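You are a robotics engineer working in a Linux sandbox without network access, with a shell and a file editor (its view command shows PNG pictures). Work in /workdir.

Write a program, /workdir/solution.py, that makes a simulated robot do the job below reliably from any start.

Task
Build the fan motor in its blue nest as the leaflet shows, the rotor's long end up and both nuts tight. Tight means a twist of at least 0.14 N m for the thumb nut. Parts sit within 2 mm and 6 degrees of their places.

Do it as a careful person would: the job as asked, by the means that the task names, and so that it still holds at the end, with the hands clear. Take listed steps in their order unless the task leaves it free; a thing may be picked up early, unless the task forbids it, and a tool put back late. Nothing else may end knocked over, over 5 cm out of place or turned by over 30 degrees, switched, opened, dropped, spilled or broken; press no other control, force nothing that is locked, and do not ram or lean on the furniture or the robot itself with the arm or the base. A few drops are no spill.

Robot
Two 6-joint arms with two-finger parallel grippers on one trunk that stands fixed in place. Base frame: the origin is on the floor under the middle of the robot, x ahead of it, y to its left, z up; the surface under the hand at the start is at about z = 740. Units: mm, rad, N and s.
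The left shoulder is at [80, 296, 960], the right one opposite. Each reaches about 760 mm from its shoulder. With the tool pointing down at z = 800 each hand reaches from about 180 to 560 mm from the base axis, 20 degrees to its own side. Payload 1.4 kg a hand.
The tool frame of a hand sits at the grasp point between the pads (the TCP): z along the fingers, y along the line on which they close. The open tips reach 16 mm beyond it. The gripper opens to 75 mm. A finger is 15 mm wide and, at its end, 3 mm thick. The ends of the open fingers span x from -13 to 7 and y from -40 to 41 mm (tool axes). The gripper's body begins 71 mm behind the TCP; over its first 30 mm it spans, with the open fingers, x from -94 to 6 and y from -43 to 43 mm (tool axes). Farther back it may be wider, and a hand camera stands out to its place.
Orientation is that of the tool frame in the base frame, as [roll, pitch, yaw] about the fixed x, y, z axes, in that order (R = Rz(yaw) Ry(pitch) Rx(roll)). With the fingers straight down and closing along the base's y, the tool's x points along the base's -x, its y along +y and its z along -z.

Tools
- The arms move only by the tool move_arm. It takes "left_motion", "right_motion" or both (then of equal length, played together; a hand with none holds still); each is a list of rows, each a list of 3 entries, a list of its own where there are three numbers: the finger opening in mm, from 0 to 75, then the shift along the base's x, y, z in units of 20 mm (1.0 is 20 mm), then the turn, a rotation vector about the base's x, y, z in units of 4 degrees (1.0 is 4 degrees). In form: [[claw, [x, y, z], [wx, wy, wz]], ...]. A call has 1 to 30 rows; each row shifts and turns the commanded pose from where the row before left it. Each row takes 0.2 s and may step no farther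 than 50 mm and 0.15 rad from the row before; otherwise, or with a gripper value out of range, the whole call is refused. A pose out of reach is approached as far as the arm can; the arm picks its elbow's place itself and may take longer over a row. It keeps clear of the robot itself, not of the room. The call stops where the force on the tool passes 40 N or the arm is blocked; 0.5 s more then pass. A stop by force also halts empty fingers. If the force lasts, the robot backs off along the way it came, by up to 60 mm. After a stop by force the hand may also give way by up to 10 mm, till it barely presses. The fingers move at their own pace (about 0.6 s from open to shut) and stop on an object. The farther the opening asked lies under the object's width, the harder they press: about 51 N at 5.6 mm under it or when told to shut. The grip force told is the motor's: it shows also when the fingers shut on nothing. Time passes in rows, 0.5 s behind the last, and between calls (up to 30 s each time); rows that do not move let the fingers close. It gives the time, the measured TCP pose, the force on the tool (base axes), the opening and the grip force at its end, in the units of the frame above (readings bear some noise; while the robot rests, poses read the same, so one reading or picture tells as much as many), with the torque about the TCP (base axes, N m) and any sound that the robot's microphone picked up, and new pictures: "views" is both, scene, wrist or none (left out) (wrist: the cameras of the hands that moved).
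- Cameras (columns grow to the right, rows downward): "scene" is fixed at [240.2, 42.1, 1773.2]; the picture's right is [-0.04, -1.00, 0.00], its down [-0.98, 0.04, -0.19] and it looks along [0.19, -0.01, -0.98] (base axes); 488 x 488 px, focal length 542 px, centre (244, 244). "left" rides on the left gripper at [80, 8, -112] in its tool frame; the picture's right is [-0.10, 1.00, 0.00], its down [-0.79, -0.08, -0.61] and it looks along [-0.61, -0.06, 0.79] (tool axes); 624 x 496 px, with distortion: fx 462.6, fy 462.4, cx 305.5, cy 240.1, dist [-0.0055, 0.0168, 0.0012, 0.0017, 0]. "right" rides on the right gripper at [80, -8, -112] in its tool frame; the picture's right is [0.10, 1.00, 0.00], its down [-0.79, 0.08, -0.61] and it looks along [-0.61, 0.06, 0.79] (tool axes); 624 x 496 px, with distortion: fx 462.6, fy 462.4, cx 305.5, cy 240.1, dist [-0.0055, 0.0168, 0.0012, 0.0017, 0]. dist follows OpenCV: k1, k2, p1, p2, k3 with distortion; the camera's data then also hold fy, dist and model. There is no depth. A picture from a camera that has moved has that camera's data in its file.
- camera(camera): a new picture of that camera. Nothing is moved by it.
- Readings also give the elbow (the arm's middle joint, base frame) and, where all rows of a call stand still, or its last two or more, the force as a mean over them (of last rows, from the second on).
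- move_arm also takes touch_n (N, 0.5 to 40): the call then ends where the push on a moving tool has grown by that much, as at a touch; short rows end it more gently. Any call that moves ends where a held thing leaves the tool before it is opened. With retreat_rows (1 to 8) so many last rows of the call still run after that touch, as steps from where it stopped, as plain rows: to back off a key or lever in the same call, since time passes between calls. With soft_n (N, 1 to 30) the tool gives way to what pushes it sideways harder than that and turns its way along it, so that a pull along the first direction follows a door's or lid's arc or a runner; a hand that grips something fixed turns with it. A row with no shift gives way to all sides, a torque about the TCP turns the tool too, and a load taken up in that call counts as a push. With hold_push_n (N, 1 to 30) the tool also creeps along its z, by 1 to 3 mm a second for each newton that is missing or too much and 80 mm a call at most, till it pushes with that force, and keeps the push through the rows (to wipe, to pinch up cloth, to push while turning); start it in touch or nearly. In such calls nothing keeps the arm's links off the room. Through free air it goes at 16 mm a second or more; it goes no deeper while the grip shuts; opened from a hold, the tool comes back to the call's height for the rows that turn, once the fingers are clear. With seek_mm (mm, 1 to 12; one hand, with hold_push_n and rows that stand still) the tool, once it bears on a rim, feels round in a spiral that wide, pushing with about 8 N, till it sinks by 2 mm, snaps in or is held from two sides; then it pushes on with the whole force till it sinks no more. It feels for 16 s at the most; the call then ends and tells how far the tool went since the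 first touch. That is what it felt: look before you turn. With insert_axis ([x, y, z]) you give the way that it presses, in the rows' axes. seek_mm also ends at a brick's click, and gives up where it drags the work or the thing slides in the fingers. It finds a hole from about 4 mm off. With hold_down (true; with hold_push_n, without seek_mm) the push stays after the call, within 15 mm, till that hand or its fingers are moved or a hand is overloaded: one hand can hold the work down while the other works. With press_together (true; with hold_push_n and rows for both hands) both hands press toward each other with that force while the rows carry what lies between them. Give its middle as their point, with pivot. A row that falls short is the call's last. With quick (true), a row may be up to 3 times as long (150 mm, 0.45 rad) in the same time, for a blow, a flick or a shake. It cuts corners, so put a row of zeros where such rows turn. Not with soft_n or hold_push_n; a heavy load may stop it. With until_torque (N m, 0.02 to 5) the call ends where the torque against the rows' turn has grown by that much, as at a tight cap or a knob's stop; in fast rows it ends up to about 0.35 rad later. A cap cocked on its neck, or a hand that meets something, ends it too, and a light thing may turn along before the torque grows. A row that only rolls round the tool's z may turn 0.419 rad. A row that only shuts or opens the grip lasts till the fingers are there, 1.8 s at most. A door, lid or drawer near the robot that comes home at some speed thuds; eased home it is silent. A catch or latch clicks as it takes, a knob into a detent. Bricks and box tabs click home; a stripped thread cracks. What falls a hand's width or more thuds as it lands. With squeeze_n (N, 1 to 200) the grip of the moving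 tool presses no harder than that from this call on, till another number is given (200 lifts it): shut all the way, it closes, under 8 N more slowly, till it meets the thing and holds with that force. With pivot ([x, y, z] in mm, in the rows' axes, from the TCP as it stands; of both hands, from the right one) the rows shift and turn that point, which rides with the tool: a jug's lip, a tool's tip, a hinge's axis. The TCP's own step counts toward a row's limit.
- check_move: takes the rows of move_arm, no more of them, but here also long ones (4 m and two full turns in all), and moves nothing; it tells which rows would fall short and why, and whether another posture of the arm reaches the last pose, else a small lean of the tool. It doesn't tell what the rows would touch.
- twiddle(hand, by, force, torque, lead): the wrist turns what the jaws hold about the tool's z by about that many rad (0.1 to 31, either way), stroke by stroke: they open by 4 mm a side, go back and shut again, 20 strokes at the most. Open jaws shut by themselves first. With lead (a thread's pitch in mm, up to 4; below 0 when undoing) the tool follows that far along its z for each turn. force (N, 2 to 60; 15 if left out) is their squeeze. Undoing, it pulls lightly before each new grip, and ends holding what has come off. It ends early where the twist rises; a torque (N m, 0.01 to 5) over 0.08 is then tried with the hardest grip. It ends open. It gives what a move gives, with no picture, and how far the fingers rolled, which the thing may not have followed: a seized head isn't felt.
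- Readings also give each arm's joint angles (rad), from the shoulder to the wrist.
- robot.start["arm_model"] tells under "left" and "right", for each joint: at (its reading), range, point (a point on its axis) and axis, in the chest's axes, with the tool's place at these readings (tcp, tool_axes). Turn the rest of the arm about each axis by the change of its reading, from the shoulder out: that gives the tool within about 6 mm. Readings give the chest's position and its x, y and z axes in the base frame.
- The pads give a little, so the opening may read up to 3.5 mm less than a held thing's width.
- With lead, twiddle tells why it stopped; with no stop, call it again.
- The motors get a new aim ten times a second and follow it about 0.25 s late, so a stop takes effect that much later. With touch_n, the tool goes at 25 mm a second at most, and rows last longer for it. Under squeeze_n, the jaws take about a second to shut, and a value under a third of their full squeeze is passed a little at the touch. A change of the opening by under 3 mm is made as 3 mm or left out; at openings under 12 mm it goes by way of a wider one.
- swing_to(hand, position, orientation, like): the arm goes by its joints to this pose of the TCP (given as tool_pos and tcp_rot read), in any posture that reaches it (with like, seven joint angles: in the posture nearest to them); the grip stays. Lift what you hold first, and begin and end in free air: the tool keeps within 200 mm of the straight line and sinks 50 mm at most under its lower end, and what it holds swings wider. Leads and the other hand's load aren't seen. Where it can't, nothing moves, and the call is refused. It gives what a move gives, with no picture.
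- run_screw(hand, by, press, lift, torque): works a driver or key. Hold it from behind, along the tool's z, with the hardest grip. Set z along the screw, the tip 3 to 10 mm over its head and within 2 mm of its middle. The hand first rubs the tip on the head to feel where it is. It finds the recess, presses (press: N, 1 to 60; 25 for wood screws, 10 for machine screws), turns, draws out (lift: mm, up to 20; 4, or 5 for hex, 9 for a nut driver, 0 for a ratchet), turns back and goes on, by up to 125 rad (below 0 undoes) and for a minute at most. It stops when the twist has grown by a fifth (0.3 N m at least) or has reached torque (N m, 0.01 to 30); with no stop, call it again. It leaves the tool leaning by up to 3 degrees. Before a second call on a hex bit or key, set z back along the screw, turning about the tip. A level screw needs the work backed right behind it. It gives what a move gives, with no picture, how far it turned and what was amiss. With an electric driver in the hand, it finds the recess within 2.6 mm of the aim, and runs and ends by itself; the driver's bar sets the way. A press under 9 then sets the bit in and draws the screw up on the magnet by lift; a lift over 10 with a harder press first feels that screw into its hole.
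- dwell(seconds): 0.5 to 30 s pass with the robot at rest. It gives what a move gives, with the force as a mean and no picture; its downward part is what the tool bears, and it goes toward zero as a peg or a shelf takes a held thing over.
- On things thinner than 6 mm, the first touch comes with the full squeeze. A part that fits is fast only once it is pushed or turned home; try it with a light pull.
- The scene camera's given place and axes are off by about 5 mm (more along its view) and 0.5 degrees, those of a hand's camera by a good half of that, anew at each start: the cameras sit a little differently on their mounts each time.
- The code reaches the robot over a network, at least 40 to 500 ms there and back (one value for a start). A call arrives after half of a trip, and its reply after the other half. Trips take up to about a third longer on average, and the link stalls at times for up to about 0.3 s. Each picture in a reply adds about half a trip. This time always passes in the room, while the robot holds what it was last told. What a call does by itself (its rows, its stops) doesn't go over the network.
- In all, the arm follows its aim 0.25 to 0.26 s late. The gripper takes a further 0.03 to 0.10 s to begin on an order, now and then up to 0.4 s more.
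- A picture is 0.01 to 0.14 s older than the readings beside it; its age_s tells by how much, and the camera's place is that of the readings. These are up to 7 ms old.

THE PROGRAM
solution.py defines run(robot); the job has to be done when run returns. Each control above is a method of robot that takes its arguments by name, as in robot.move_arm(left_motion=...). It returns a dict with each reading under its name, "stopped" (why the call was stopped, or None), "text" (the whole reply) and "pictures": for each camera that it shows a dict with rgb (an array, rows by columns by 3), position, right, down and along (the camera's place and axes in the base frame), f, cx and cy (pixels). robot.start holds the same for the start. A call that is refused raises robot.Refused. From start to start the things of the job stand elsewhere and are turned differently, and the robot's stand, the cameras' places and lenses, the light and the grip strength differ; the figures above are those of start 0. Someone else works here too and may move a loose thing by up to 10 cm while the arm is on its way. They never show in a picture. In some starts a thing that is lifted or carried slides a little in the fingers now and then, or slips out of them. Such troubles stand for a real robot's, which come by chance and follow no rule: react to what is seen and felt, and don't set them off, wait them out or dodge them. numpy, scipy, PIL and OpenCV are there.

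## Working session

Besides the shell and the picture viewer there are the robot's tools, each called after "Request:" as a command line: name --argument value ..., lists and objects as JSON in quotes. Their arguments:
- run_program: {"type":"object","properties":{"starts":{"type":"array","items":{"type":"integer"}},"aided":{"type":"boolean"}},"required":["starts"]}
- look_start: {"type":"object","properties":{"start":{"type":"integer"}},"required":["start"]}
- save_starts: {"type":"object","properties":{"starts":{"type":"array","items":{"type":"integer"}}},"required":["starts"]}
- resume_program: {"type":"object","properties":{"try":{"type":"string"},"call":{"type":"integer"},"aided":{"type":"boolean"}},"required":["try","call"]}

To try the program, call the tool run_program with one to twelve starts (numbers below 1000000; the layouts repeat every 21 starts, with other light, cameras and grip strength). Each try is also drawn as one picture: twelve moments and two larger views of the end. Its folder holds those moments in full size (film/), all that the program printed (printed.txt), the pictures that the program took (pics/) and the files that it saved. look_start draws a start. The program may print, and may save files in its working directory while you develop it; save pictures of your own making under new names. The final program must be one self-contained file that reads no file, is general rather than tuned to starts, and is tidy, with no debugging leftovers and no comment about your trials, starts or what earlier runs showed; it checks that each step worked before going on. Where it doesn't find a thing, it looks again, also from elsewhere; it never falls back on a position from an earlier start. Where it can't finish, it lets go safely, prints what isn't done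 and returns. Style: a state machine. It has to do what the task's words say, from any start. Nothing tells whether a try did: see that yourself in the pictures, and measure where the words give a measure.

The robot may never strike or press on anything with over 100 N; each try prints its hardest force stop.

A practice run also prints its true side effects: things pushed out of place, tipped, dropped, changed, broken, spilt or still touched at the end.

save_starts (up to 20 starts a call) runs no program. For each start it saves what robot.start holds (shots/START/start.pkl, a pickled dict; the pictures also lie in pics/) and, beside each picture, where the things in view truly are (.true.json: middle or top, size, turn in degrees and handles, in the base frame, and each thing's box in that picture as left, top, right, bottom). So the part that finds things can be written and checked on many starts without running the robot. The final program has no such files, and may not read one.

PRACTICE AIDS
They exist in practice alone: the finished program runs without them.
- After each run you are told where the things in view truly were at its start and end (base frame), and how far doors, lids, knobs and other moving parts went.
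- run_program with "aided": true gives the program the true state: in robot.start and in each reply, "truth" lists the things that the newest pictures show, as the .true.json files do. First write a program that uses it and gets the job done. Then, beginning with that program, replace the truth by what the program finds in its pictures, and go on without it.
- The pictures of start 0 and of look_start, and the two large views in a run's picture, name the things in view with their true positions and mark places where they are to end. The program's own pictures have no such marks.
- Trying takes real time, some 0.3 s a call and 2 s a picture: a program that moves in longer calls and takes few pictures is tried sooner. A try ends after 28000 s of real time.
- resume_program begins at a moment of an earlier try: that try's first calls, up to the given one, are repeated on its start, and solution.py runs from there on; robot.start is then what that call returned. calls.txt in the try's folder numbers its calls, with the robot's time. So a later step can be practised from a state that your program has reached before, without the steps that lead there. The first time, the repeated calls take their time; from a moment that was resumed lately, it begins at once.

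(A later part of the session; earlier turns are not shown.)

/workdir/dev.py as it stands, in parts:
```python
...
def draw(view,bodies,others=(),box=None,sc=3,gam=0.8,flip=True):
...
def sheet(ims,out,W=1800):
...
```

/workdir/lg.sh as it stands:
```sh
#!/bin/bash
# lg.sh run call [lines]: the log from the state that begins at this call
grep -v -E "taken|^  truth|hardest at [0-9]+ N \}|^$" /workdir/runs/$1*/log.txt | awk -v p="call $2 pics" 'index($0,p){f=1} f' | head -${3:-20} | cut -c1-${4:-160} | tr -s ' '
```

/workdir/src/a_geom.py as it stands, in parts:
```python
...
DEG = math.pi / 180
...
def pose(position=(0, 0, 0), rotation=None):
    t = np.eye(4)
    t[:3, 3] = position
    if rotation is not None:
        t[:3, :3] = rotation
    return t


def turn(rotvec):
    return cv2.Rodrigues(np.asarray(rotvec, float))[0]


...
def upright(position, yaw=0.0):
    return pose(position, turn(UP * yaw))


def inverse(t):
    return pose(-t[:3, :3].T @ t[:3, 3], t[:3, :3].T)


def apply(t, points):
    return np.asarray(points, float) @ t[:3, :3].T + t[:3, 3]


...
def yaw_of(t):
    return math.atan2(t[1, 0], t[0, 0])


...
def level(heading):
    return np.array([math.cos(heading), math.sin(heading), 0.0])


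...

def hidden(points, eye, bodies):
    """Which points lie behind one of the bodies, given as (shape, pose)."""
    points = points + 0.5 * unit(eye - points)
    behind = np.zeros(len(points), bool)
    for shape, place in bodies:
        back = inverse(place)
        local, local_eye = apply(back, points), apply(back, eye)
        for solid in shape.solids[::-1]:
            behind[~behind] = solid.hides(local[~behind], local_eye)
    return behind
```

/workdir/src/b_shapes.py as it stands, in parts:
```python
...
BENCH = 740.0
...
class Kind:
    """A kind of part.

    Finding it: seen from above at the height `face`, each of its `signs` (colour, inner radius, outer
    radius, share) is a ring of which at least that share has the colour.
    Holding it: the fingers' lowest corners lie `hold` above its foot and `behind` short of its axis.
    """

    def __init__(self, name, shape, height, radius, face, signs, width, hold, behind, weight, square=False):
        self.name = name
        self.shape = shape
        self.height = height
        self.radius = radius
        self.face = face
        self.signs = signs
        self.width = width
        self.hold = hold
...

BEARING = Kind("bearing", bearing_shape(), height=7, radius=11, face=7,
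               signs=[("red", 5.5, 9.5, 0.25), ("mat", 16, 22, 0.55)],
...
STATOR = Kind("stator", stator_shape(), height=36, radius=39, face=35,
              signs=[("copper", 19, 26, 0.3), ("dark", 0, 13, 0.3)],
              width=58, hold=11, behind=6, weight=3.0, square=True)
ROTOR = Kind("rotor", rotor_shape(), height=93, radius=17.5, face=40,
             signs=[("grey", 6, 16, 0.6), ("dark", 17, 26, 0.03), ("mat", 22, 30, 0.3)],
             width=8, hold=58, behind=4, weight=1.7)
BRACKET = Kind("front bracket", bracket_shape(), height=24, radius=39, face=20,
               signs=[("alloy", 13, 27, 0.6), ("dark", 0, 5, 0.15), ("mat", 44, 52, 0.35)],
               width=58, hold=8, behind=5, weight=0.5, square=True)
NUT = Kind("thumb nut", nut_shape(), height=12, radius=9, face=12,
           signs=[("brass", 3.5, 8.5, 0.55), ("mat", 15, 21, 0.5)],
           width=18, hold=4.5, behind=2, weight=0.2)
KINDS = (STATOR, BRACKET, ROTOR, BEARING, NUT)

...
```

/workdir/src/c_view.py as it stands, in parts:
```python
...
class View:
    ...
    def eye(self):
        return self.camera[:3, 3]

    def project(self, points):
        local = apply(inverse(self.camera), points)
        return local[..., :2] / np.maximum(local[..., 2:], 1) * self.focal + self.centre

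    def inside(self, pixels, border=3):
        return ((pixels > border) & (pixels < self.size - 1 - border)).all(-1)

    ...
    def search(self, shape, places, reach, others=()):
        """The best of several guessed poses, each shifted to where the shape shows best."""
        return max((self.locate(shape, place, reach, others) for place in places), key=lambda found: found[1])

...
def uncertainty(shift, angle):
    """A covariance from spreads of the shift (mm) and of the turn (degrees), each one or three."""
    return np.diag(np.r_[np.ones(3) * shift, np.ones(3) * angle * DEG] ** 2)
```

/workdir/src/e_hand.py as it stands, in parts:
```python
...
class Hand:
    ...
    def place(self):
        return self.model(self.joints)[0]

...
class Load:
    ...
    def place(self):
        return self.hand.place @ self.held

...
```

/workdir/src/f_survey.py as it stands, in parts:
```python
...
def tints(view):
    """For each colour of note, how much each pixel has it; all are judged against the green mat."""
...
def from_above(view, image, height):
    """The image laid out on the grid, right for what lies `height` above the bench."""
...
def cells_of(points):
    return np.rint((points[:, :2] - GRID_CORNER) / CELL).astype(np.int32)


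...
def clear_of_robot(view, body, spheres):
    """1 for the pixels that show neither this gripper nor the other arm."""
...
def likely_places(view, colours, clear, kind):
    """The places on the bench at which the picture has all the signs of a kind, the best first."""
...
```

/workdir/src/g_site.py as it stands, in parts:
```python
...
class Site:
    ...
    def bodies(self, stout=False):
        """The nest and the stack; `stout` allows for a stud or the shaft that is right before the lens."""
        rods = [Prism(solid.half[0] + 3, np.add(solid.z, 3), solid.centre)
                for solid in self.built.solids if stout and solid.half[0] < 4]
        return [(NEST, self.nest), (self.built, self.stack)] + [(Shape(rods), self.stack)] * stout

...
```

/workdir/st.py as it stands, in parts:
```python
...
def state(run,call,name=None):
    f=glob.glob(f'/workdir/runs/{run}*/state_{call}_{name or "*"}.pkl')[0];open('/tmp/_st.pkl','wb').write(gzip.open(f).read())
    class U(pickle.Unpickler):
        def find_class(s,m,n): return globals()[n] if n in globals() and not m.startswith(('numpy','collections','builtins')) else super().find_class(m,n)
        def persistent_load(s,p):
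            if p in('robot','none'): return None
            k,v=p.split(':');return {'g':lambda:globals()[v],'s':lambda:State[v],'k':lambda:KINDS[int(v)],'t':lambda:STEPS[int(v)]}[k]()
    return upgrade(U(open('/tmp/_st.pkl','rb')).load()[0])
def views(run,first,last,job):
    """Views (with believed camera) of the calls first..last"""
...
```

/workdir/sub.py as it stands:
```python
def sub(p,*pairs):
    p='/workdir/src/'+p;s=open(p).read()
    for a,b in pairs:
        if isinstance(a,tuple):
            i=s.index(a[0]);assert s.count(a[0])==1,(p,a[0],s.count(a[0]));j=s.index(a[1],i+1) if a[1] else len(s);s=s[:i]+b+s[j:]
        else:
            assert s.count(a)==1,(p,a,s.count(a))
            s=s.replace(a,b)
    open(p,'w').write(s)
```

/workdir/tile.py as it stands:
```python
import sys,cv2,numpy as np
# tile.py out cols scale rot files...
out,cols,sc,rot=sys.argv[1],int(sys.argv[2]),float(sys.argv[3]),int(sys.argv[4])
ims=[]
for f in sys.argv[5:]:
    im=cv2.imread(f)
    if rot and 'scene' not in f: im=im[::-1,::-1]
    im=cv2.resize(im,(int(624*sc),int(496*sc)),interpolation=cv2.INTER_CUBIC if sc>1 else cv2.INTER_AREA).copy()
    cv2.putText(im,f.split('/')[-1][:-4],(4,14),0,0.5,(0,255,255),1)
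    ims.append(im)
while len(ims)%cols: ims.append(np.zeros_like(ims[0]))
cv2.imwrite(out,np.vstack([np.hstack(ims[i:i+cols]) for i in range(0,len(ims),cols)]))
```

```bash
cd /workdir && ./lg.sh 058_start115 93 24 200; echo ......; ./lg.sh 058_start114 34 14 220; echo .....; ./lg.sh 058_start117 33 14 200
```

```text
== PICK rotor call 93 pics 57 t 184.1 real 160
 see 0.88 [-0.24 -1.4 -0.43 -0.07 0.04 -0. ] miss [-14.6 12.27 46.32 -0.56 -0.11 0.16]
 see 0.91 [-0.07 -1. 0.12 -0.19 0.13 0.01] miss [-2.45 2.11 13.84 -0.31 -0.21 0. ]
 see 0.93 [-0.12 -0.25 -0.09 -0.08 0.03 0. ] miss [-0.04 0.07 3. -0.08 -0.07 0. ]
 see 0.93 [-0.25 0.11 -0.08 -0.04 0.03 -0. ] miss [-0.19 0.41 -0.59 0.03 0.01 0.01]
 closed 6.9 [20.44 -0.28 72.23]
 slid [ 8.46 -0.31 21.49 0.12 0.38 -0.04][h0.94] at [28.9 -0.31 93.72]
== INSERT rotor call 100 pics 62 t 197.3 real 170
 { 101 stopped in row 6 (left hand): the held thing left the tool; the commanded pose is now the measured one }
TROUBLE INSERT stopped in row 6 (left hand): the held thing left the tool; the commanded pose is now the measured one
== RECOVER rotor call 101 pics 63 t 199.8 real 172
== CHECK rotor call 103 pics 63 t 201.8 real 173
[0.91/206][0.88/450] on stack 0.26 154 [-0.25 -0.08 12.35 0.2 -0.32 0. ]
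== SURVEY rotor call 104 pics 64 t 203.8 real 175
TROUBLE SURVEY a pose is out of the right arm's reach
== RECOVER rotor call 122 pics 79 t 248.0 real 205
== CHECK rotor call 123 pics 79 t 249.0 real 205
[0.97/302][0.89/419] on stack 0.33 195 [ 0.19 -0.14 19.97 -2.26 2.01 0. ]
== SURVEY rotor call 124 pics 80 t 252.8 real 208
TROUBLE SURVEY a pose is out of the right arm's reach
== RECOVER rotor call 137 pics 92 t 284.3 real 230
== CHECK rotor call 138 pics 92 t 285.6 real 230
[0.97/304][0.92/417] on stack 0.34 194 [ 0.14 -0.14 22.84 -0.03 -0.84 0. ]
== SURVEY rotor call 139 pics 93 t 289.1 real 232
......
== REGRIP lower bearing call 34 pics 28 t 74.2 real 60
 pushed 10.0 [-3.6, 2.0, 7.6]
(!)[0.95/306][0.88/211] regrip [-1.3 0.63 -0.99 0.25 1.01 -0.14]
[0.97/298][0.83/213] regrip [ 0.07 -0.18 -0.86 -0.15 0.02 -0.17]
[0.98/297][0.84/216] regrip [ 0.24 -0.25 -0.44 -0.18 -0.03 -0.17]
 regripped 20.7
 pushed 30.0 [2.9, 0.1, 26.4]
== CHECK lower bearing call 51 pics 31 t 94.8 real 80
 { 52 stopped in row 3 (left hand): the held thing left the tool; the commanded pose is now the measured one }
TROUBLE CHECK stopped in row 3 (left hand): the held thing left the tool; the commanded pose is now the measured one
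== RECOVER lower bearing call 52 pics 31 t 95.9 real 81
== CHECK lower bearing call 53 pics 31 t 96.7 real 82
[1.00/215][0.87/273] on stack 0.92 159 [ 0.15 0.04 15.47 0.7 0. 0. ]
== PRESS lower bearing call 55 pics 32 t 101.2 real 84
.....
== REGRIP lower bearing call 33 pics 27 t 71.0 real 59
 pushed 10.0 [3.3, -1.4, 9.9]
(!)[0.97/305][0.86/213] regrip [-2.02 0.9 -1.35 0.01 0.3 0.05]
[0.96/297][0.87/222] regrip [-0.01 0.07 0.79 -0.06 0.01 0.04]
[0.97/299][0.87/214] regrip [-0.55 0.12 -0.99 -0.1 0.09 0.01]
[0.96/297][0.88/214] regrip [ 0.4 -0.19 -0.65 -0.16 -0.14 0.03]
 regripped 20.3
 pushed 30.0 [1.8, -1.3, 25.4]
== CHECK lower bearing call 59 pics 31 t 100.8 real 86
[0.96/187][0.90/224] on stack 0.88 112 [-0.16 -0. 15.63 -0.73 -0.5 0. ]
== PRESS lower bearing call 61 pics 32 t 104.5 real 88
[0.96/285][0.87/235] press [ 0.01 -0.54 15.99 -0.14 -0. -0. ]
[0.95/300][0.85/222] press [-0.71 -0.11 2.92 -0.06 0.1 -0.01]
 press [-0.71 -0.11 2.92 -0.06 0.1 -0.01]
```

```bash
cd /workdir && cat nl.py | head -30; python nl.py 058 | cut -c1-700
```

```text
import sys,glob,re
# compact log of nut turning
V='-v' in sys.argv
for run in sys.argv[1:]:
  for f in sorted(glob.glob(f'/workdir/runs/{run}*/log.txt')):
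    o=f.split('/')[-2];on=False
    for l in open(f):
        if l.startswith('== '):
            on=l.split()[1] in('RUN_DOWN','TIGHTEN')
            if on: o+='\n '+l.split()[1][:3]+'@'+l.split()[5]
        if not on: continue
        s=re.search(r'strokes (\w+) \[([^]]*)\]',l)
        if s: o+=' '+s[1][0]+str([round(float(x)) for x in s[2].split()])
        s=re.search(r'on stack \S+ \d+ \[([^]]*)\]',l)
        if s: o+=' %.1f'%(float(s[1].split()[2])-70)
        s=re.search(r'yaw \[([^]]*)\]',l)
        if s and V: o+='y'+s[1].replace('.0','').replace(' ','')
        s=re.search(r'felt \[([^]]*)\]',l)
        if s: o+=' F(%s)'%','.join('%.0f'%(100*float(x)) for x in s[1].split())
        if 'torque grew' in l: o+=' S'+re.search(r'row (\d+)',l)[1]
        if 'TROUBLE' in l: o+=' <<'+l[8:].strip()+'>>'
    print(o)
058_start112
 RUN@206 r[34, 81, 15] 5.3 5.1 5.0 4.8 4.7 4.5 4.3 4.2 4.0 3.9 3.7 3.4 3.3 3.2 3.0 2.9 2.8 2.5 2.5 2.2
 TIG@317 F(12) F(9) F(9) F(7) F(13) F(8) F(10) F(7) 2.2 2.0 1.9 1.7 1.6 1.4 1.3 1.2 1.1 1.0 0.8 0.6 0.5 0.3 0.3 0.0 -0.2 -0.2 S8 -0.2 S3 -0.1 F(35)
 RUN@485 l[26, 31, -95] 5.3 5.3 5.0 5.2 4.9 4.7 4.5 4.1 3.9 3.5 3.3 3.0 2.8 2.4 2.1
 TIG@562 F(18) F(10) F(11) F(9) F(10) F(3) F(8) F(10) 2.2 1.9 1.6 1.3 1.0 0.7 0.5 S12 0.5 S3 0.4 F(40)
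058_start114
 RUN@258 l[18, 5, -79] 5.3 5.1 4.6 5.2 5.2 5.0 4.6 4.4 4.4 4.0 4.0 3.7 3.3 3.2 2.9 2.7 2.6 2.5 2.3
 TIG@359 F(8) F(9) F(7) F(5) F(6) F(5) F(5) F(9) 2.3 2.1 1.9 1.7 1.5 1.3 1.0 0.8 0.7 0.6 0.3 0.2 S6 0.3 S4 0.2 F(14) F(26) F(37)
 RUN@500 l[26, 57, -75] 5.4 5.2 5.0 5.4 5.1 4.9 4.6 4.4 4.1 3.7 3.4 3.1 2.8 2.5 2.2
 TIG@569 F(7) F(12) F(9) F(7) F(16) F(11) F(10) F(7) 2.2 1.9 1.6 1.3 1.1 0.8 S14 0.8 S6 0.8 F(25) F(9) F(3) F(14) F(32)
058_start115
058_start116
 RUN@220 l[30, -11, -71] 4.9 4.8 4.9 4.8 4.7 4.5 4.5 4.4 4.2 4.1 4.0 3.8 3.7 3.6 3.5 3.3 3.2 3.1 2.9 2.8 2.8 2.6 2.5 2.2
 TIG@350 F(13) F(6) F(10) F(11) F(7) F(9) F(8) F(5) 2.5 2.5 2.3 2.2 2.2 2.0 1.9 1.7 1.5 1.3 1.1 1.0 0.8 0.5 0.4 0.4 0.2 0.2 S5 0.2 S4 0.1 F(11) F(17) F(29)
 RUN@517 l[26, 39, -93] 5.0 4.9 4.7 5.3 5.1 4.8 4.5 4.2 3.9 3.7 3.3 3.0 2.7 2.4 2.2
 TIG@588 F(10) F(4) F(10) F(14) F(11) F(10) F(12) F(8) 2.1 1.9 1.5 1.2 0.9 0.7 S9 0.6 S3 0.7 F(52)
058_start117
 RUN@206 r[34, 95, 29] 4.7 4.7 4.7 4.5 4.3 4.3 4.2 4.2 4.0 3.9 3.9 3.7 3.6 3.4 3.2 3.0 3.0 2.8 2.7 2.6 2.4 2.3
 TIG@323 F(14) F(15) F(11) F(20) F(9) F(5) F(10) F(11) 2.3 2.2 2.0 1.8 <<TIGHTEN a pose is out of the right arm's reach>>
 RUN@356 r[34, 89, 23] 2.0 1.9 1.9 1.6
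 TIG@364 F(16) F(20) F(14) F(12) F(9) F(19) F(19) F(13) 1.5 1.4 1.3 1.1 1.0 0.9 0.7 0.6 0.4 0.2 0.1 0.1 -0.0 S9 -0.1 S3 -0.0 F(30) F(32) F(41)
 RUN@503 l[30, 34, -98] 4.9 4.8 5.1 4.8 4.5 4.3 4.0 3.8 3.5 3.0 2.8 2.5 2.3
 TIG@559 F(10) F(9) F(10) F(14) F(13) F(7) F(12) F(6) 2.2 1.9 1.7 1.3 1.1 0.7 0.4 0.2 S11 0.1 S3 0.2 F(35)
058_start118
 RUN@211 r[34, 77, 23] 5.0 4.7 4.8 5.0 4.8 4.6 4.5 4.5 4.4 4.2 4.2 4.1 4.0 3.9 3.8 3.8 3.6 3.5 3.2 3.0 3.1 3.0 2.9 2.7 2.7 2.6 2.4 2.3
 TIG@374 F(9) F(4) F(8) F(9) F(8) F(12) F(7) F(6) 2.2 2.1 2.0 1.9 1.8 1.7 1.6 1.5 1.5 1.3 1.1 1.1 1.0 0.9 0.8 0.6 0.5 0.5 0.5 0.3 0.2 0.2 0.0 -0.0 -0.1 S8 -0.2 -0.1 S5 -0.1 S5 -0.1 F(5) F(13) F(44)
 RUN@602 l[30, 34, -98] 5.6 5.4 5.1 5.3 5.0 4.8 4.4 4.1 3.8 3.6 3.3 3.0 2.7 2.3
 TIG@671 F(13) F(11) F(6) F(3) F(15) F(4) F(14) F(6) 2.4 2.1 1.7 1.5 1.2 0.8 0.6 S11 0.6 S4 0.6 F(8) F(23) F(35)
058_start119
 RUN@203 r[42, 68, 20] 4.9 4.8 4.9 5.0 4.8 4.8 4.7 4.4 4.3 4.2 4.0 3.9 3.8 3.8 3.7 3.6 3.6 3.4 3.3 3.2 3.1 3.0 2.9 2.8 2.8 2.6 2.5 2.4
 TIG@363 F(10) F(12) F(17) F(11) F(10) F(9) F(10) F(8) 2.4 2.2 2.2 2.1 2.0 1.9 1.8 1.7 1.6 1.5 1.4 1.3 1.2 1.1 0.9 0.8 0.8 0.7 0.5 0.4 0.4 0.3 0.1 0.1 0.0 S5 -0.0 S6 0.0 F(26) F(15) F(16) F(8) F(21) F(34)
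 RUN@565 l[34, 13, -71] 5.5 5.4 5.0 5.2 5.2 5.0 4.8 4.7 4.4 4.2 4.0 3.8 3.7 3.5 3.2 3.1 2.9 2.7 2.6 2.4
 TIG@657 F(11) F(16) F(18) F(9) F(2) F(13) F(10) F(10) 2.3 2.2 2.0 1.8 1.6 1.3 1.1 0.9 0.8 0.6 S10 0.6 S3 0.6 F(27) F(34)
058_start120
 RUN@264 l[26, -5, -77] 5.0 4.8 5.0 4.6 4.6 4.3 4.2 3.9 3.9 3.7 3.7 3.4 3.3 3.3 3.1 3.0 2.9 2.7 2.7 2.5 2.4 2.1
 TIG@382 F(10) F(7) F(9) F(6) F(9) F(13) F(7) F(6) 2.1 2.1 1.8 1.8 1.5 1.4 1.1 1.0 0.8 0.6 0.5 0.5 0.2 0.1 -0.0 S14 -0.1 S7 -0.1 F(29)
 RUN@527 l[30, 45, -87] 4.3 4.4 4.6 4.8 4.6 4.3 4.0 3.7 3.4 3.1 2.9 2.6 2.3
 TIG@588 F(12) F(12) F(13) F(9) F(13) F(11) F(12) F(13) 2.3 2.1 1.7 1.4 1.1 0.8 0.5 0.3 S14 0.2 S6 0.1 F(27) F(13) F(6) F(6) F(15) F(38)
```

```bash
cd /workdir && cat devrun.py | head -70; cat pp.py; python pp.py 058_start115 60 63 4 0.6; ls runs/058_start115/ runs/058_start115/film | head -30
```

```text
# ---- development harness
import pickle,time,os,io,sys
np.set_printoptions(precision=2,suppress=True,linewidth=250)
D6=np.array([1,1,1,1/DEG,1/DEG,1/DEG])
_log=None
def trace(*a,**k):
    global _log
    if _log is None: _log=open('log.txt','w')
    print(*a,**k,file=_log,flush=True)
_rec=None
def record(what,h,**k):
    global _rec
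    if _rec is None: _rec=open('rec.pkl','wb')
    if 'fit' in k:
        f=k.pop('fit');k.update(place=f.place,information=f.information,agreement=f.agreement,step=f.step,loose=bool(f.slopes[0,36]),errors=h.errors.copy())
    r=h.reply
    pickle.dump(dict(what=what,n=h.robot.n,hand=h.name,joints=h.joints,slack=h.slack,weight=h.weight,push=h.push,aim=h.aim,command=h.command,read=h.read,tool=h.place,lag=h.lag.values.copy(),
        force=r[h.name+'_ft_force'],torque=r[h.name+'_torque'],opening=h.opening,time=r.get('time_s'),text=r.get('text'),**k),_rec);_rec.flush()
class Counter:
    """Counts calls and pictures, keeps the last truth."""
    def __init__(s,robot,n=0):
        s.robot=robot;s.Refused=robot.Refused;s.start=robot.start;s.n=n;s.pics=0;s.time=0;s.truth=robot.start.get('truth');s.t0=time.time()
    def __getattr__(s,name):
        if name.startswith('__'): raise AttributeError(name)
        def call(**kw):
            r=getattr(s.robot,name)(**kw);s.n+=1;s.pics+=len(r.get('pictures') or {});s.time=r.get('time_s',s.time)
            if r.get('pictures') and r.get('truth'): s.truth=r['truth']
            odd=[l for l in r['text'].split('\n') if not l.startswith(('left','right','chest','time_s','picture','/')) or 'reach' in l]
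            if odd: trace('  {',s.n,' | '.join(odd)[:300],'}')
            return r
        return call
class _P(pickle.Pickler):
    def persistent_id(s,o):
        if isinstance(o,Counter): return 'robot'
        if isinstance(o,type) and globals().get(o.__name__) is o: return 'g:'+o.__name__
        if isinstance(o,State): return 's:'+o.name
        if isinstance(o,Kind): return 'k:%d'%KINDS.index(o)
        if isinstance(o,Step): return 't:%d'%STEPS.index(o)
        if isinstance(o,dict) and 'rgb' in o: return 'none'
def _load(f,robot):
    class U(pickle.Unpickler):
        def persistent_load(s,p):
            if p=='robot': return robot
            if p=='none': return None
            k,v=p.split(':');return {'g':lambda:globals()[v],'s':lambda:State[v],'k':lambda:KINDS[int(v)],'t':lambda:STEPS[int(v)]}[k]()
    return U(open(f,'rb')).load()
def upgrade(job):
    if job.site and not hasattr(job.site,'mishaps'): job.site.mishaps=[]
    for h in job.hands:
        if len(h.lag.doubt)==15: h.lag.doubt=np.pad(h.lag.doubt,(0,3))
    return job
def enter(job,state):
    r=job.robot
    trace(f'\n== {state.name} {job.steps[0].name if job.steps else ""} call {r.n} pics {r.pics} t {r.time} real {time.time()-r.t0:.0f}')
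    if state in (State.NEXT_STEP,State.RECOVER,State.FINISH) and r.truth: trace('  truth',[(t['name'][:9],*t['centre'][:2],t['foot_top_z'][0]-740,t.get('tilt')) for t in r.truth if 'leaflet' not in t['name']])
    if KEEP and state not in (State.FIND_NEST,State.CALIBRATE):
        ch=job.site.chart if job.site else None
        if ch: ch.sights=[];ch.room=ch.room.astype(np.float16)
        import gzip
        with gzip.open(f'state_{r.n}_{state.name}.pkl','wb',1) as f: _P(f).dump((job,state))
KEEP=True
def run(robot):
    if RESUME:
        import gzip,glob
        f=glob.glob(f'/workdir/runs/{RESUME[0]}/state_{RESUME[1]}_{RESUME[2]}.pkl')[0];open('/tmp/_s%d.pkl'%os.getpid(),'wb').write(gzip.open(f).read())
        rb=Counter(robot,RESUME[1]);job,state=_load('/tmp/_s%d.pkl'%os.getpid(),rb)
        for h in job.hands: h.reply={**h.reply,'pictures':None}
        upgrade(job).run(state)
import sys,glob,os
# pp.py run first last [cols scale] : tiles the pictures first+1..last in the log's count
def pics(run): return sorted([f for f in glob.glob(f'/workdir/runs/{run}*/pics/*.png') if not os.path.basename(f).startswith('000')],key=lambda f:int(os.path.basename(f).split('_')[0]))
if __name__=='__main__':
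    a=sys.argv;P=pics(a[1])[int(a[2]):int(a[3])]
    os.system(f'python /workdir/tile.py /workdir/tmp/a.png {a[4] if len(a)>4 else 3} {a[5] if len(a)>5 else 0.9} 1 '+' '.join(P))
runs/058_start115/:
calls.txt
film
film.png
log.txt
pics
printed.txt
rec.pkl
solution.py
state_100_INSERT.pkl
state_101_RECOVER.pkl
state_103_CHECK.pkl
state_104_SURVEY.pkl
state_122_RECOVER.pkl
state_123_CHECK.pkl
state_124_SURVEY.pkl
state_137_RECOVER.pkl
state_138_CHECK.pkl
state_139_SURVEY.pkl
state_14_SURVEY.pkl
state_153_RECOVER.pkl
state_154_CHECK.pkl
state_155_SURVEY.pkl
state_168_RECOVER.pkl
state_169_CHECK.pkl
state_170_SURVEY.pkl
state_184_RECOVER.pkl
state_185_CHECK.pkl
state_186_SURVEY.pkl
state_200_RECOVER.pkl
```

View /workdir/tmp/a.png

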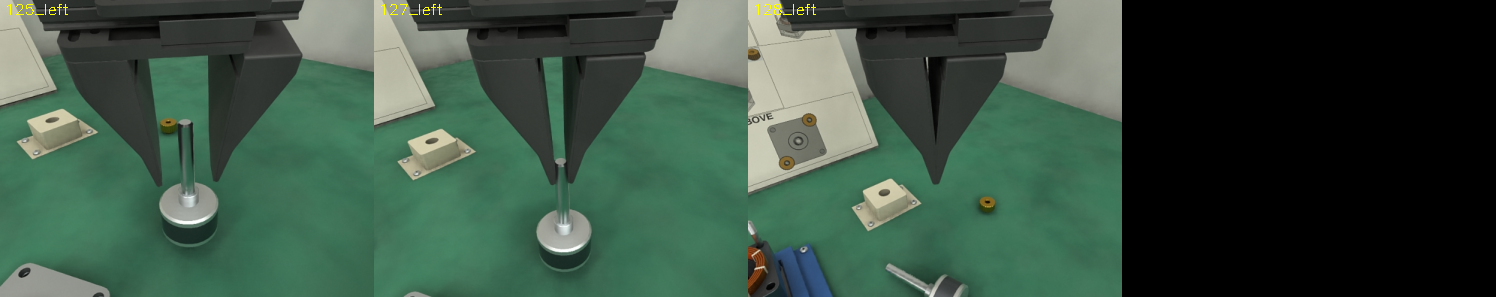

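```bash
cd /workdir && cat st.py; sed -n 1,60p dev.py; grep -n "square" src/*.py | grep -v "a_geom\|Prism" | cut -c1-170; python - <<'EOF'
import pickle,numpy as np
s=pickle.load(open('/workdir/shots/0/start.pkl','rb'))
print(np.array(s['arm_model']['left']['range']))
EOF
```

```text
from dev import *
import gzip
exec(open('/workdir/devrun.py').read().split('def enter')[0].replace('def trace','def trace_').replace('def record','def record_'))
def state(run,call,name=None):
    f=glob.glob(f'/workdir/runs/{run}*/state_{call}_{name or "*"}.pkl')[0];open('/tmp/_st.pkl','wb').write(gzip.open(f).read())
    class U(pickle.Unpickler):
        def find_class(s,m,n): return globals()[n] if n in globals() and not m.startswith(('numpy','collections','builtins')) else super().find_class(m,n)
        def persistent_load(s,p):
            if p in('robot','none'): return None
            k,v=p.split(':');return {'g':lambda:globals()[v],'s':lambda:State[v],'k':lambda:KINDS[int(v)],'t':lambda:STEPS[int(v)]}[k]()
    return upgrade(U(open('/tmp/_st.pkl','rb')).load()[0])
def views(run,first,last,job):
    """Views (with believed camera) of the calls first..last"""
    from pp import pics
    P=[p for p in pics(run) if 'scene' not in p];R=[r for r in records(run) if r['what']=='move' and first<r['n']<=last and r['options'].get('views')];out=[]
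    M=[(p,np.array(json.load(open(p[:-4]+'.json'))['position'])) for p in P]
    for r in R:
        h=job.hands[r['hand']=='right'];eye=apply(r['read'],h.mount[:3,3])
        c=[(np.linalg.norm(m-eye),p) for p,m in M if r['hand'] in p and abs(json.load(open(p[:-4]+'.json')).get('time_s',r['time'])-r['time'])<1]
        v=View(load_pic(min(c)[1]));v.camera=r['tool']@h.mount;v.body=(gripper_shape(r['opening'],h.side),r['tool']);v.file=min(c)[1];out.append(v)
    return out
import pickle, json, sys, glob, os
for f in sorted(glob.glob('/workdir/src/[a-z]_*.py')): exec(compile(open(f).read(),f,'exec'))
np.set_printoptions(precision=2,suppress=True,linewidth=200)
def load_pic(path):
    d=json.load(open(path[:-4]+'.json')); d['rgb']=cv2.imread(path)[:,:,::-1]; return d
def draw(view,bodies,others=(),box=None,sc=3,gam=0.8,flip=True):
    im=(255*(view.rgb/255)**gam).astype(np.uint8)[:,:,::-1]
    pts=[]
    for i,(s,p) in enumerate(bodies):
        l,n,c=view.edges(s,p,[b for j,b in enumerate(bodies) if j!=i]+list(others))
        if len(l)==0: continue
        px=view.project(apply(p,l)); o,w=view.match(px,n,c,0.8); pts.append(np.c_[px,w])
    pts=np.vstack(pts) if pts else np.zeros((0,3))
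    if box is None:
        box=[*np.maximum(pts[:,:2].min(0)-15,0).astype(int),*np.minimum(pts[:,:2].max(0)+15,view.size).astype(int)] if len(pts) else [0,0,*view.size]
    x0,y0,x1,y1=box
    c=cv2.resize(im[y0:y1,x0:x1],None,fx=sc,fy=sc,interpolation=cv2.INTER_CUBIC)
    for u,v,w in pts:
        cv2.circle(c,(int(((u-x0+.5)*sc-.5)*16),int(((v-y0+.5)*sc-.5)*16)),int(16*(1.0 if sc>2 else 0.7)),(0,255,255) if w>0.25 else (0,0,255),-1,cv2.LINE_AA,4)
    return c[::-1,::-1].copy() if flip else c
def sheet(ims,out,W=1800):
    rows=[];cur=[];w=0
    for i in ims:
        if w+i.shape[1]>W and cur: rows.append(cur);cur=[];w=0
        cur.append(i);w+=i.shape[1]+2
    rows.append(cur);R=[]
    for r in rows:
        H=max(i.shape[0] for i in r);R.append(np.hstack([np.pad(i,((0,H-i.shape[0]+2),(0,2),(0,0))) for i in r]))
    W=max(r.shape[1] for r in R)
    cv2.imwrite(out,np.vstack([np.pad(r,((0,0),(0,W-r.shape[1]),(0,0))) for r in R]))
def dims_fit(make,D,free,data,spreads=(2,1.5,1,1,0.8,0.8),prior=0.7,verbose=True):
    """data: list of [view,place,cov,prior_place,others]; joint fit of dimensions and poses"""
    D=dict(D);D0=dict(D)
    for sp in spreads:
        S=make(D);n=len(free);H=np.eye(n)/prior**2*0.05;g=np.zeros(n);back=[]
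        Sd=[make({**D,k:D[k]+1e-3}) for k in free]
        for d in data:
            v,place,cov,pp,oth=d
            eye=apply(inverse(place),v.eye);rows=S.edges(eye)
            l,nr,c=v.edges(S,place,oth)
            idx=[np.argmin(np.abs(rows[:,:3]-x).sum(1)) for x in l]
            P=apply(place,l);px=v.project(P);o,w=v.match(px,nr,c,sp)
            pull=np.stack([((v.project(P+0.01*a)-px)*nr).sum(1)/0.01 for a in np.eye(3)],1)
            Jp=np.hstack([pull,np.cross(P-place[:3,3],pull)])
            Jd=[]
            for s2 in Sd:
                r2=s2.edges(eye)
                Jd.append((((r2[idx,:3]-l)/1e-3@place[:3,:3].T)*pull).sum(1) if len(r2)==len(rows) else np.zeros(len(l)))
            Jd=np.array(Jd).T;K=np.linalg.inv(cov)
            A=Jp.T@(Jp*w[:,None])+K;B=Jp.T@(Jd*w[:,None]);b=Jp.T@(w*o)+K@difference(pp,place)
            Ai=np.linalg.inv(A);H+=Jd.T@(Jd*w[:,None])-B.T@Ai@B;g+=Jd.T@(w*o)-B.T@Ai@b;back.append((Ai,B,b))
        x=np.linalg.solve(H,g)
        for k,dx in zip(free,x):D[k]+=dx
        for d,(Ai,B,b) in zip(data,back): d[1]=nudged(d[1],Ai@(b-B@x))
    if verbose:
        sd=np.sqrt(np.diag(np.linalg.inv(H)))*0.5
        print('  '.join(f'{k}={D[k]:.2f}({s:.2f})' for k,s in zip(free,sd)))
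    return D
def read_tool(r,h): return pose(r[h+'_tool_pos'],Rotation.from_euler('xyz',r[h+'_tcp_rot']).as_matrix())
def finger_cal(r,h):
src/b_shapes.py:193:    def __init__(self, name, shape, height, radius, face, signs, width, hold, behind, weight, square=False):
src/b_shapes.py:204:        self.square = square
src/b_shapes.py:220:        return [upright(foot, yaw * DEG) for yaw in (range(0, 90, 6) if self.square else [0])]
src/b_shapes.py:231:              width=58, hold=11, behind=6, weight=3.0, square=True)
src/b_shapes.py:237:               width=58, hold=8, behind=5, weight=0.5, square=True)
src/e_hand.py:21:SURPRISE = 18.0  # chi-square of a fit that the known doubt does not explain
src/f_survey.py:143:                taken = [part.foot for part in self.parts if part.kind is not kind and part.kind.square]
src/f_survey.py:152:        fit = view.fit(kind.shape, start, uncertainty([4, 4, 0.1], [0.1, 0.1, 4 if kind.square else 0.1]), others)
src/g_site.py:148:        pitch = 90 * DEG if kind.square else 7.5 * DEG
src/z_main.py:182:        hand.attend(plan.part.place, uncertainty([6, 6, 0.1], [0.05, 0.05, 2 if kind.square else 0.01]))
src/z_main.py:185:            turned = wrap(yaw_of(hand.subject) - plan.take, 90 * DEG) if kind.square else 0
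src/z_main.py:199:        hand.go(shifted(grasp(), (26 if kind.square else 14) * UP + 3 * back), pace=16, claw=kind.claw, look=True)
src/z_main.py:229:    def holding(self, foot, square_to=None):
src/z_main.py:233:        if square_to is not None and load.kind.square:
src/z_main.py:234:            yaw += wrap(yaw_of(square_to) - yaw, 90 * DEG)
src/z_main.py:350:        """Takes the bearing anew by its upper edge, so that the fingers keep it square as they push it in."""
src/z_main.py:382:        others, spread = [self.hand.body(), *site.bodies()], uncertainty([0.5, 0.5, 2], [1, 1, 1] if kind.square else [4, 4, 1])
src/z_main.py:405:        is_home = foot[2] < step.seat + (1.9 if pressed or step.kind.square else 1.2) and (lean_of(self.seen) < COCKED or pressed > 3)
[[-2.58309  3.01942]
 [-1.53589  2.05949]
 [ 0.       0.     ]
 [ 0.03491  3.05433]
 [-1.53589  1.53589]
 [ 0.03491  3.10669]
 [-2.05949  2.05949]]
```

```bash
cd /workdir && for r in 057_start102 057_start103 057_start108; do grep "^==" runs/$r/log.txt | tail -2; tail -1 runs/$r/printed.txt; tail -2 runs/$r/calls.txt | cut -c1-100; done; ls runs | grep 057; for r in runs/057*; do grep rotor $r/printed.txt; done
cat > a10.py <<'EOF'
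from st import *
job=state('058_start115',124)
V=views('058_start115',104,121,job)
ims=[]
for v in V:
    p=v.project(np.array([452,66,758.]))
    if v.inside(p,10):
        x,y=p.astype(int);c=v.rgb[max(0,y-70):y+70,max(0,x-80):x+80].astype(np.uint8)[::-1,::-1,::-1]
        T=tints(v);cc=cells_of(np.array([[452,66.]]))[0]
        f=np.dstack([from_above(v,T[k],26) for k in('dark','mat','grey')])[cc[1]-35:cc[1]+35,cc[0]-35:cc[0]+35]
        ims+=[cv2.resize(c,None,fx=2,fy=2),cv2.resize((f*255).astype(np.uint8),None,fx=4,fy=4)]
sheet(ims,'tmp/a.png')
EOF
python a10.py
```

```text
== PICK rotor call 286 pics 198 t 561.5 real 392
== INSERT rotor call 299 pics 204 t 580.5 real 403
rotor at [505.  52. 157.] [(567, -15, 757, 90)]
301 586.1 s move_arm
302 586.2 s camera
== PICK rotor call 209 pics 144 t 419.3 real 292
== INSERT rotor call 216 pics 149 t 431.3 real 300
rotor at [530. 133. 160.] [(651, 182, 758, 90)]
218 436.9 s move_arm
219 437.0 s camera
== PICK rotor call 212 pics 144 t 405.3 real 286
== INSERT rotor call 219 pics 149 t 418.4 real 295
rotor at [535.  24. 155.] []
221 424.0 s move_arm
222 424.0 s camera
057_start102
057_start103
057_start106
057_start108
rotor at [505.  52. 157.] [(567, -15, 757, 90)]
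rotor at [530. 133. 160.] [(651, 182, 758, 90)]
rotor at [436. 233. 167.] []
rotor at [535.  24. 155.] []
```

View /workdir/tmp/a.png

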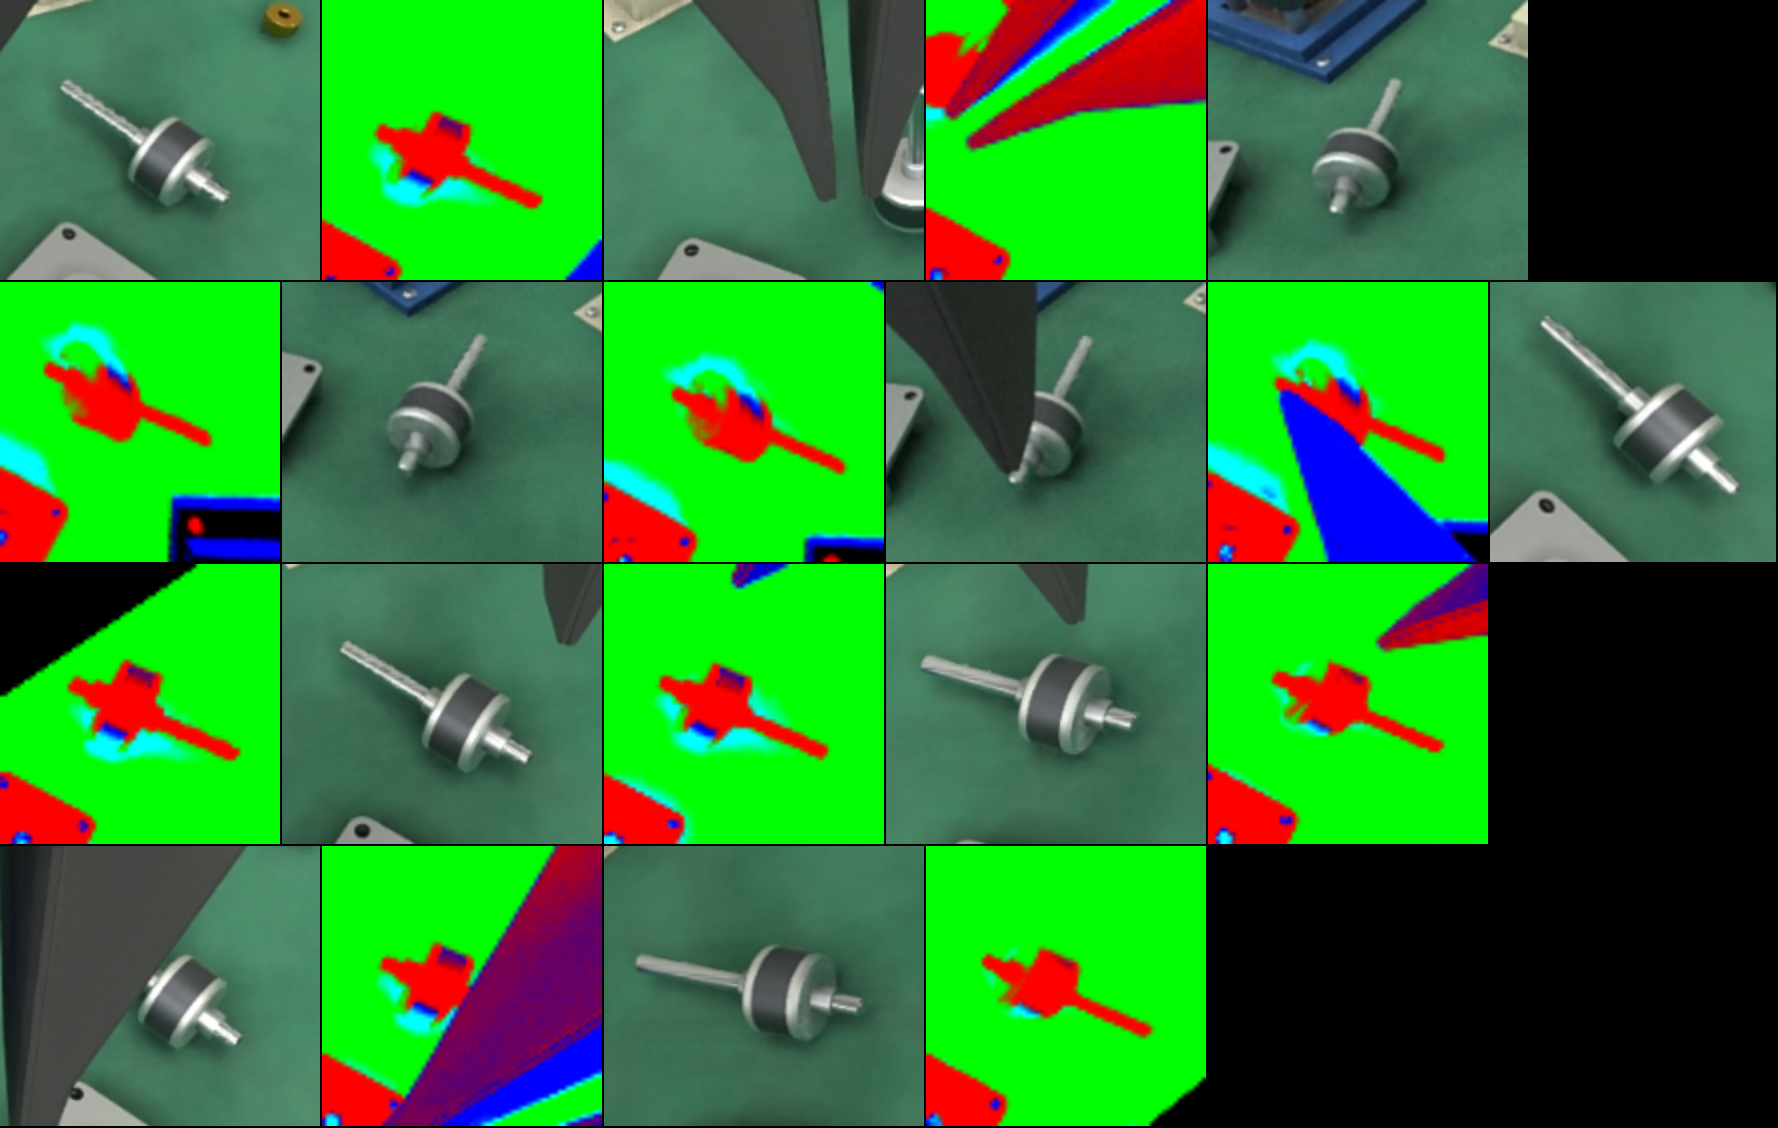

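```bash
cd /workdir && cp -r src src_ctx9 && cat > e2.py <<'EOF'
from sub import sub
sub('a_geom.py',
('def hidden(points, eye, bodies):','''class Laid(Shape):
    """A shape that rests in another pose than upright."""

    def __init__(self, shape, place):
        super().__init__([self])
        self.shape = shape
        self.place = place
        self.samples = self.carried(shape.samples)

    def carried(self, rows):
        turned = rows[:, 3:9] @ np.kron(np.eye(2), self.place[:3, :3].T)
        return np.hstack([apply(self.place, rows[:, :3]), turned, rows[:, 9:]])

    def edges(self, eye):
        return self.carried(self.shape.edges(apply(inverse(self.place), eye)))

    def hides(self, points, eye):
        return hidden(points, eye, [(self.shape, self.place)])


def hidden(points, eye, bodies):'''))
sub('b_shapes.py',
('''and `behind` short of its axis.
    """
''','''and `behind` short of its axis.
    A part that is not round can be taken only at headings that lie `facets` apart.
    """
'''),
('weight, square=False):','weight, facets=0.0):'),
('        self.square = square\n        self.claw','        self.facets = facets\n        self.square = facets == 90 * DEG\n        self.claw'),
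('weight=3.0, square=True','weight=3.0, facets=90 * DEG'),
('weight=0.5, square=True','weight=0.5, facets=90 * DEG'),
('BEARING = Kind(','''class Fallen(Kind):
    """The rotor on its side. Its long end points along x, and its origin is on the bench under that end."""

    LEVER = 85.0  # from the short end to the origin

    def turns(self, foot):
        return [upright(foot + (self.LEVER - 30) * level(yaw), yaw) for yaw in np.arange(0, 360, 6) * DEG]

    def rise(self, angle):
        """How far the long end has gone when the rotor has been tipped up by `angle`."""
        height = max(radius * math.cos(angle) + (self.LEVER - along) * math.sin(angle)
                     for radius, along in ((ROTOR.radius, 20), (4, 0)))
        return np.array([self.LEVER * (math.cos(angle) - 1), 0, height - ROTOR.radius])


BEARING = Kind('''),
('KINDS = (STATOR, BRACKET, ROTOR, BEARING, NUT)','''FALLEN = Fallen("fallen rotor", Laid(ROTOR.shape, pose([-Fallen.LEVER, 0, ROTOR.radius], turn([0, 90 * DEG, 0]))),
                height=22, radius=17.5, face=20, signs=[("grey", 0, 14, 0.4), ("mat", 26, 34, 0.4)],
                width=8, hold=7, behind=3, weight=1.7, facets=180 * DEG)
KINDS = (STATOR, BRACKET, ROTOR, BEARING, NUT, FALLEN)'''))
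sub('f_survey.py',('4 if kind.square else 0.1','4 if kind.facets else 0.1'))
EOF
python e2.py; cat > a11.py <<'EOF'
from st import *
import time
job=state('058_start115',124);site=job.site
V=views('058_start115',104,121,job)
ims=[]
for v in V:
    t=time.time();oth=[v.body,*site.bodies()]
    P=likely_places(v,tints(v),clear_of_robot(v,v.body,[]),FALLEN)
    o=[]
    for foot in P:
        start,sc=v.search(FALLEN.shape,FALLEN.turns(foot),int(sys.argv[1]),oth);start[2,3]=BENCH
        fit=v.fit(FALLEN.shape,start,uncertainty([4,4,.1],[.1,.1,4]),oth)
        o.append(f'{foot[:2]} {sc:.2f} {fit.agreement:.2f}/{fit.count} {fit.place[:2,3].round()} {yaw_of(fit.place)/DEG:.0f}')
        if np.linalg.norm(foot[:2]-[440,60])<25: ims.append(draw(v,[(FALLEN.shape,fit.place)],oth,sc=2))
    print(' | '.join(o),round(time.time()-t,1))
sheet(ims,'tmp/a.png')
EOF
python a11.py 4
```

```text
[572.  84.] 0.44 0.34/261 [586.  32.] -79 | [602.  44.] 0.42 0.34/284 [562.  72.] 143 | [392. 152.] 0.34 0.22/253 [376. 102.] -106 | [410. 128.] 0.37 0.31/247 [430.  83.] -64 | [716.  22.] 0.35 0.31/289 [705.  76.] 110 1.2
[562.  50.] 0.56 0.44/128 [619.  44.] -10 | [442.  68.] 0.86 0.83/274 [489.  89.] 23 | [ 688. -352.] 0.20 0.22/157 [ 737. -347.] 10 | [688. 396.] 0.31 0.30/285 [681. 343.] -107 | [378. 120.] 0.40 0.26/262 [413.  77.] -54 1.3
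[390.  30.] 0.62 0.57/175 [428.  -9.] -46 | [566.  70.] 0.42 0.32/232 [605.  26.] -55 | [406. 126.] 0.32 0.24/267 [405.  75.] -91 | [380. 118.] 0.38 0.23/259 [416.  72.] -54 | [390. 150.] 0.33 0.23/265 [447. 155.] 5 1.2
[440.  64.] 0.54 0.61/252 [483.  80.] 26 | [558.  42.] 0.52 0.43/145 [609.  72.] 35 | [688. 212.] 0.47 0.43/202 [667. 259.] 127 | [398. 120.] 0.49 0.39/262 [339. 112.] -177 | [686. 250.] 0.51 0.37/102 [715. 303.] 71 1.2
[566.   0.] 0.44 0.34/223 [568.  53.] 92 | [594.  28.] 0.45 0.33/158 [598.  84.] 79 | [704.  -8.] 0.41 0.31/287 [689.  42.] 115 | [798. -16.] 0.27 0.18/258 [855. -25.] -17 | [698.  48.] 0.38 0.22/288 [691.  -2.] -101 1.3
[572.  54.] 0.48 0.32/176 [629.  72.] 19 | [450.  72.] 0.80 0.71/253 [497.  89.] 24 | [710. 396.] 0.48 0.40/136 [750. 440.] 57 | [716. 260.] 0.48 0.43/98 [743. 313.] 74 | [388. 122.] 0.42 0.26/288 [431.  87.] -41 1.2
[568.  54.] 0.34 0.25/258 [626.  49.] -0 | [578.  12.] 0.49 0.36/263 [591.  62.] 76 | [722.   4.] 0.40 0.30/286 [712.  55.] 107 | [374. 140.] 0.41 0.22/287 [419. 104.] -35 | [398. 154.] 0.37 0.27/282 [389.  98.] -104 1.2
[796.  -6.] 0.38 0.14/207 [740. -14.] -164 | [ 470. -414.] 0.16 0.15/217 [ 523. -391.] 25 | [770.  -8.] 0.40 0.21/159 [715. -20.] -165 | [564.   4.] 0.46 0.26/201 [568. -53.] -94 | [562.  44.] 0.37 0.24/241 [616.  51.] 12 1.2
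[712. 396.] 0.33 0.25/276 [704. 340.] -106 | [720. 198.] 0.35 0.25/243 [712. 142.] -104 | [798. 404.] 0.26 0.16/287 [743. 410.] 174 | [710. 360.] 0.23 0.19/273 [728. 404.] 60 | [716. 172.] 0.25 0.28/264 [720. 123.] -88 1.2
[446.  60.] 0.89 0.75/284 [497.  83.] 23 | [570.  76.] 0.40 0.27/150 [560. 133.] 107 | [578.  42.] 0.40 0.28/223 [636.  43.] 1 | [412. 126.] 0.40 0.27/263 [431.  78.] -66 | [398. 148.] 0.38 0.23/247 [368. 194.] 124 1.2
[440.  62.] 0.89 0.84/277 [489.  83.] 23 | [568.  74.] 0.39 0.35/252 [608.  26.] -49 | [594.  42.] 0.36 0.29/288 [587. 100.] 94 | [562.  34.] 0.34 0.26/264 [620.  44.] 6 | [392. 150.] 0.36 0.26/237 [348. 184.] 138 1.2
[448.  62.] 0.84 0.74/270 [495.  82.] 23 | [410. 132.] 0.35 0.26/233 [415. 184.] 84 | [390. 114.] 0.37 0.27/267 [421.  69.] -54 | [574.  70.] 0.41 0.31/245 [573.  18.] -90 | [602.  52.] 0.38 0.23/249 [554.  30.] -158 1.1
[574.  82.] 0.45 0.44/73 [594.  24.] -73 | [710. 148.] 0.40 0.25/140 [754. 104.] -47 | [374. 142.] 0.38 0.29/200 [355.  88.] -107 | [400. 144.] 0.41 0.37/247 [355. 117.] -151 | [404. 118.] 0.45 0.34/131 [393.  67.] -104 1.0
[442.  60.] 0.85 0.83/204 [491.  83.] 23 | [372. 142.] 0.34 0.23/288 [365. 192.] 99 | [388. 114.] 0.35 0.25/269 [421.  75.] -49 | [706. 318.] 0.37 0.27/204 [753. 347.] 36 | [702. 292.] 0.35 0.25/193 [699. 350.] 94 1.2
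[446.  64.] 0.54 0.63/270 [489.  89.] 29 | [566.  30.] 0.34 0.21/225 [623.  38.] 6 | [372. 142.] 0.33 0.20/288 [328. 107.] -143 | [560.  68.] 0.27 0.21/145 [606.  98.] 36 | [404. 126.] 0.34 0.21/268 [453. 155.] 28 1.1
```

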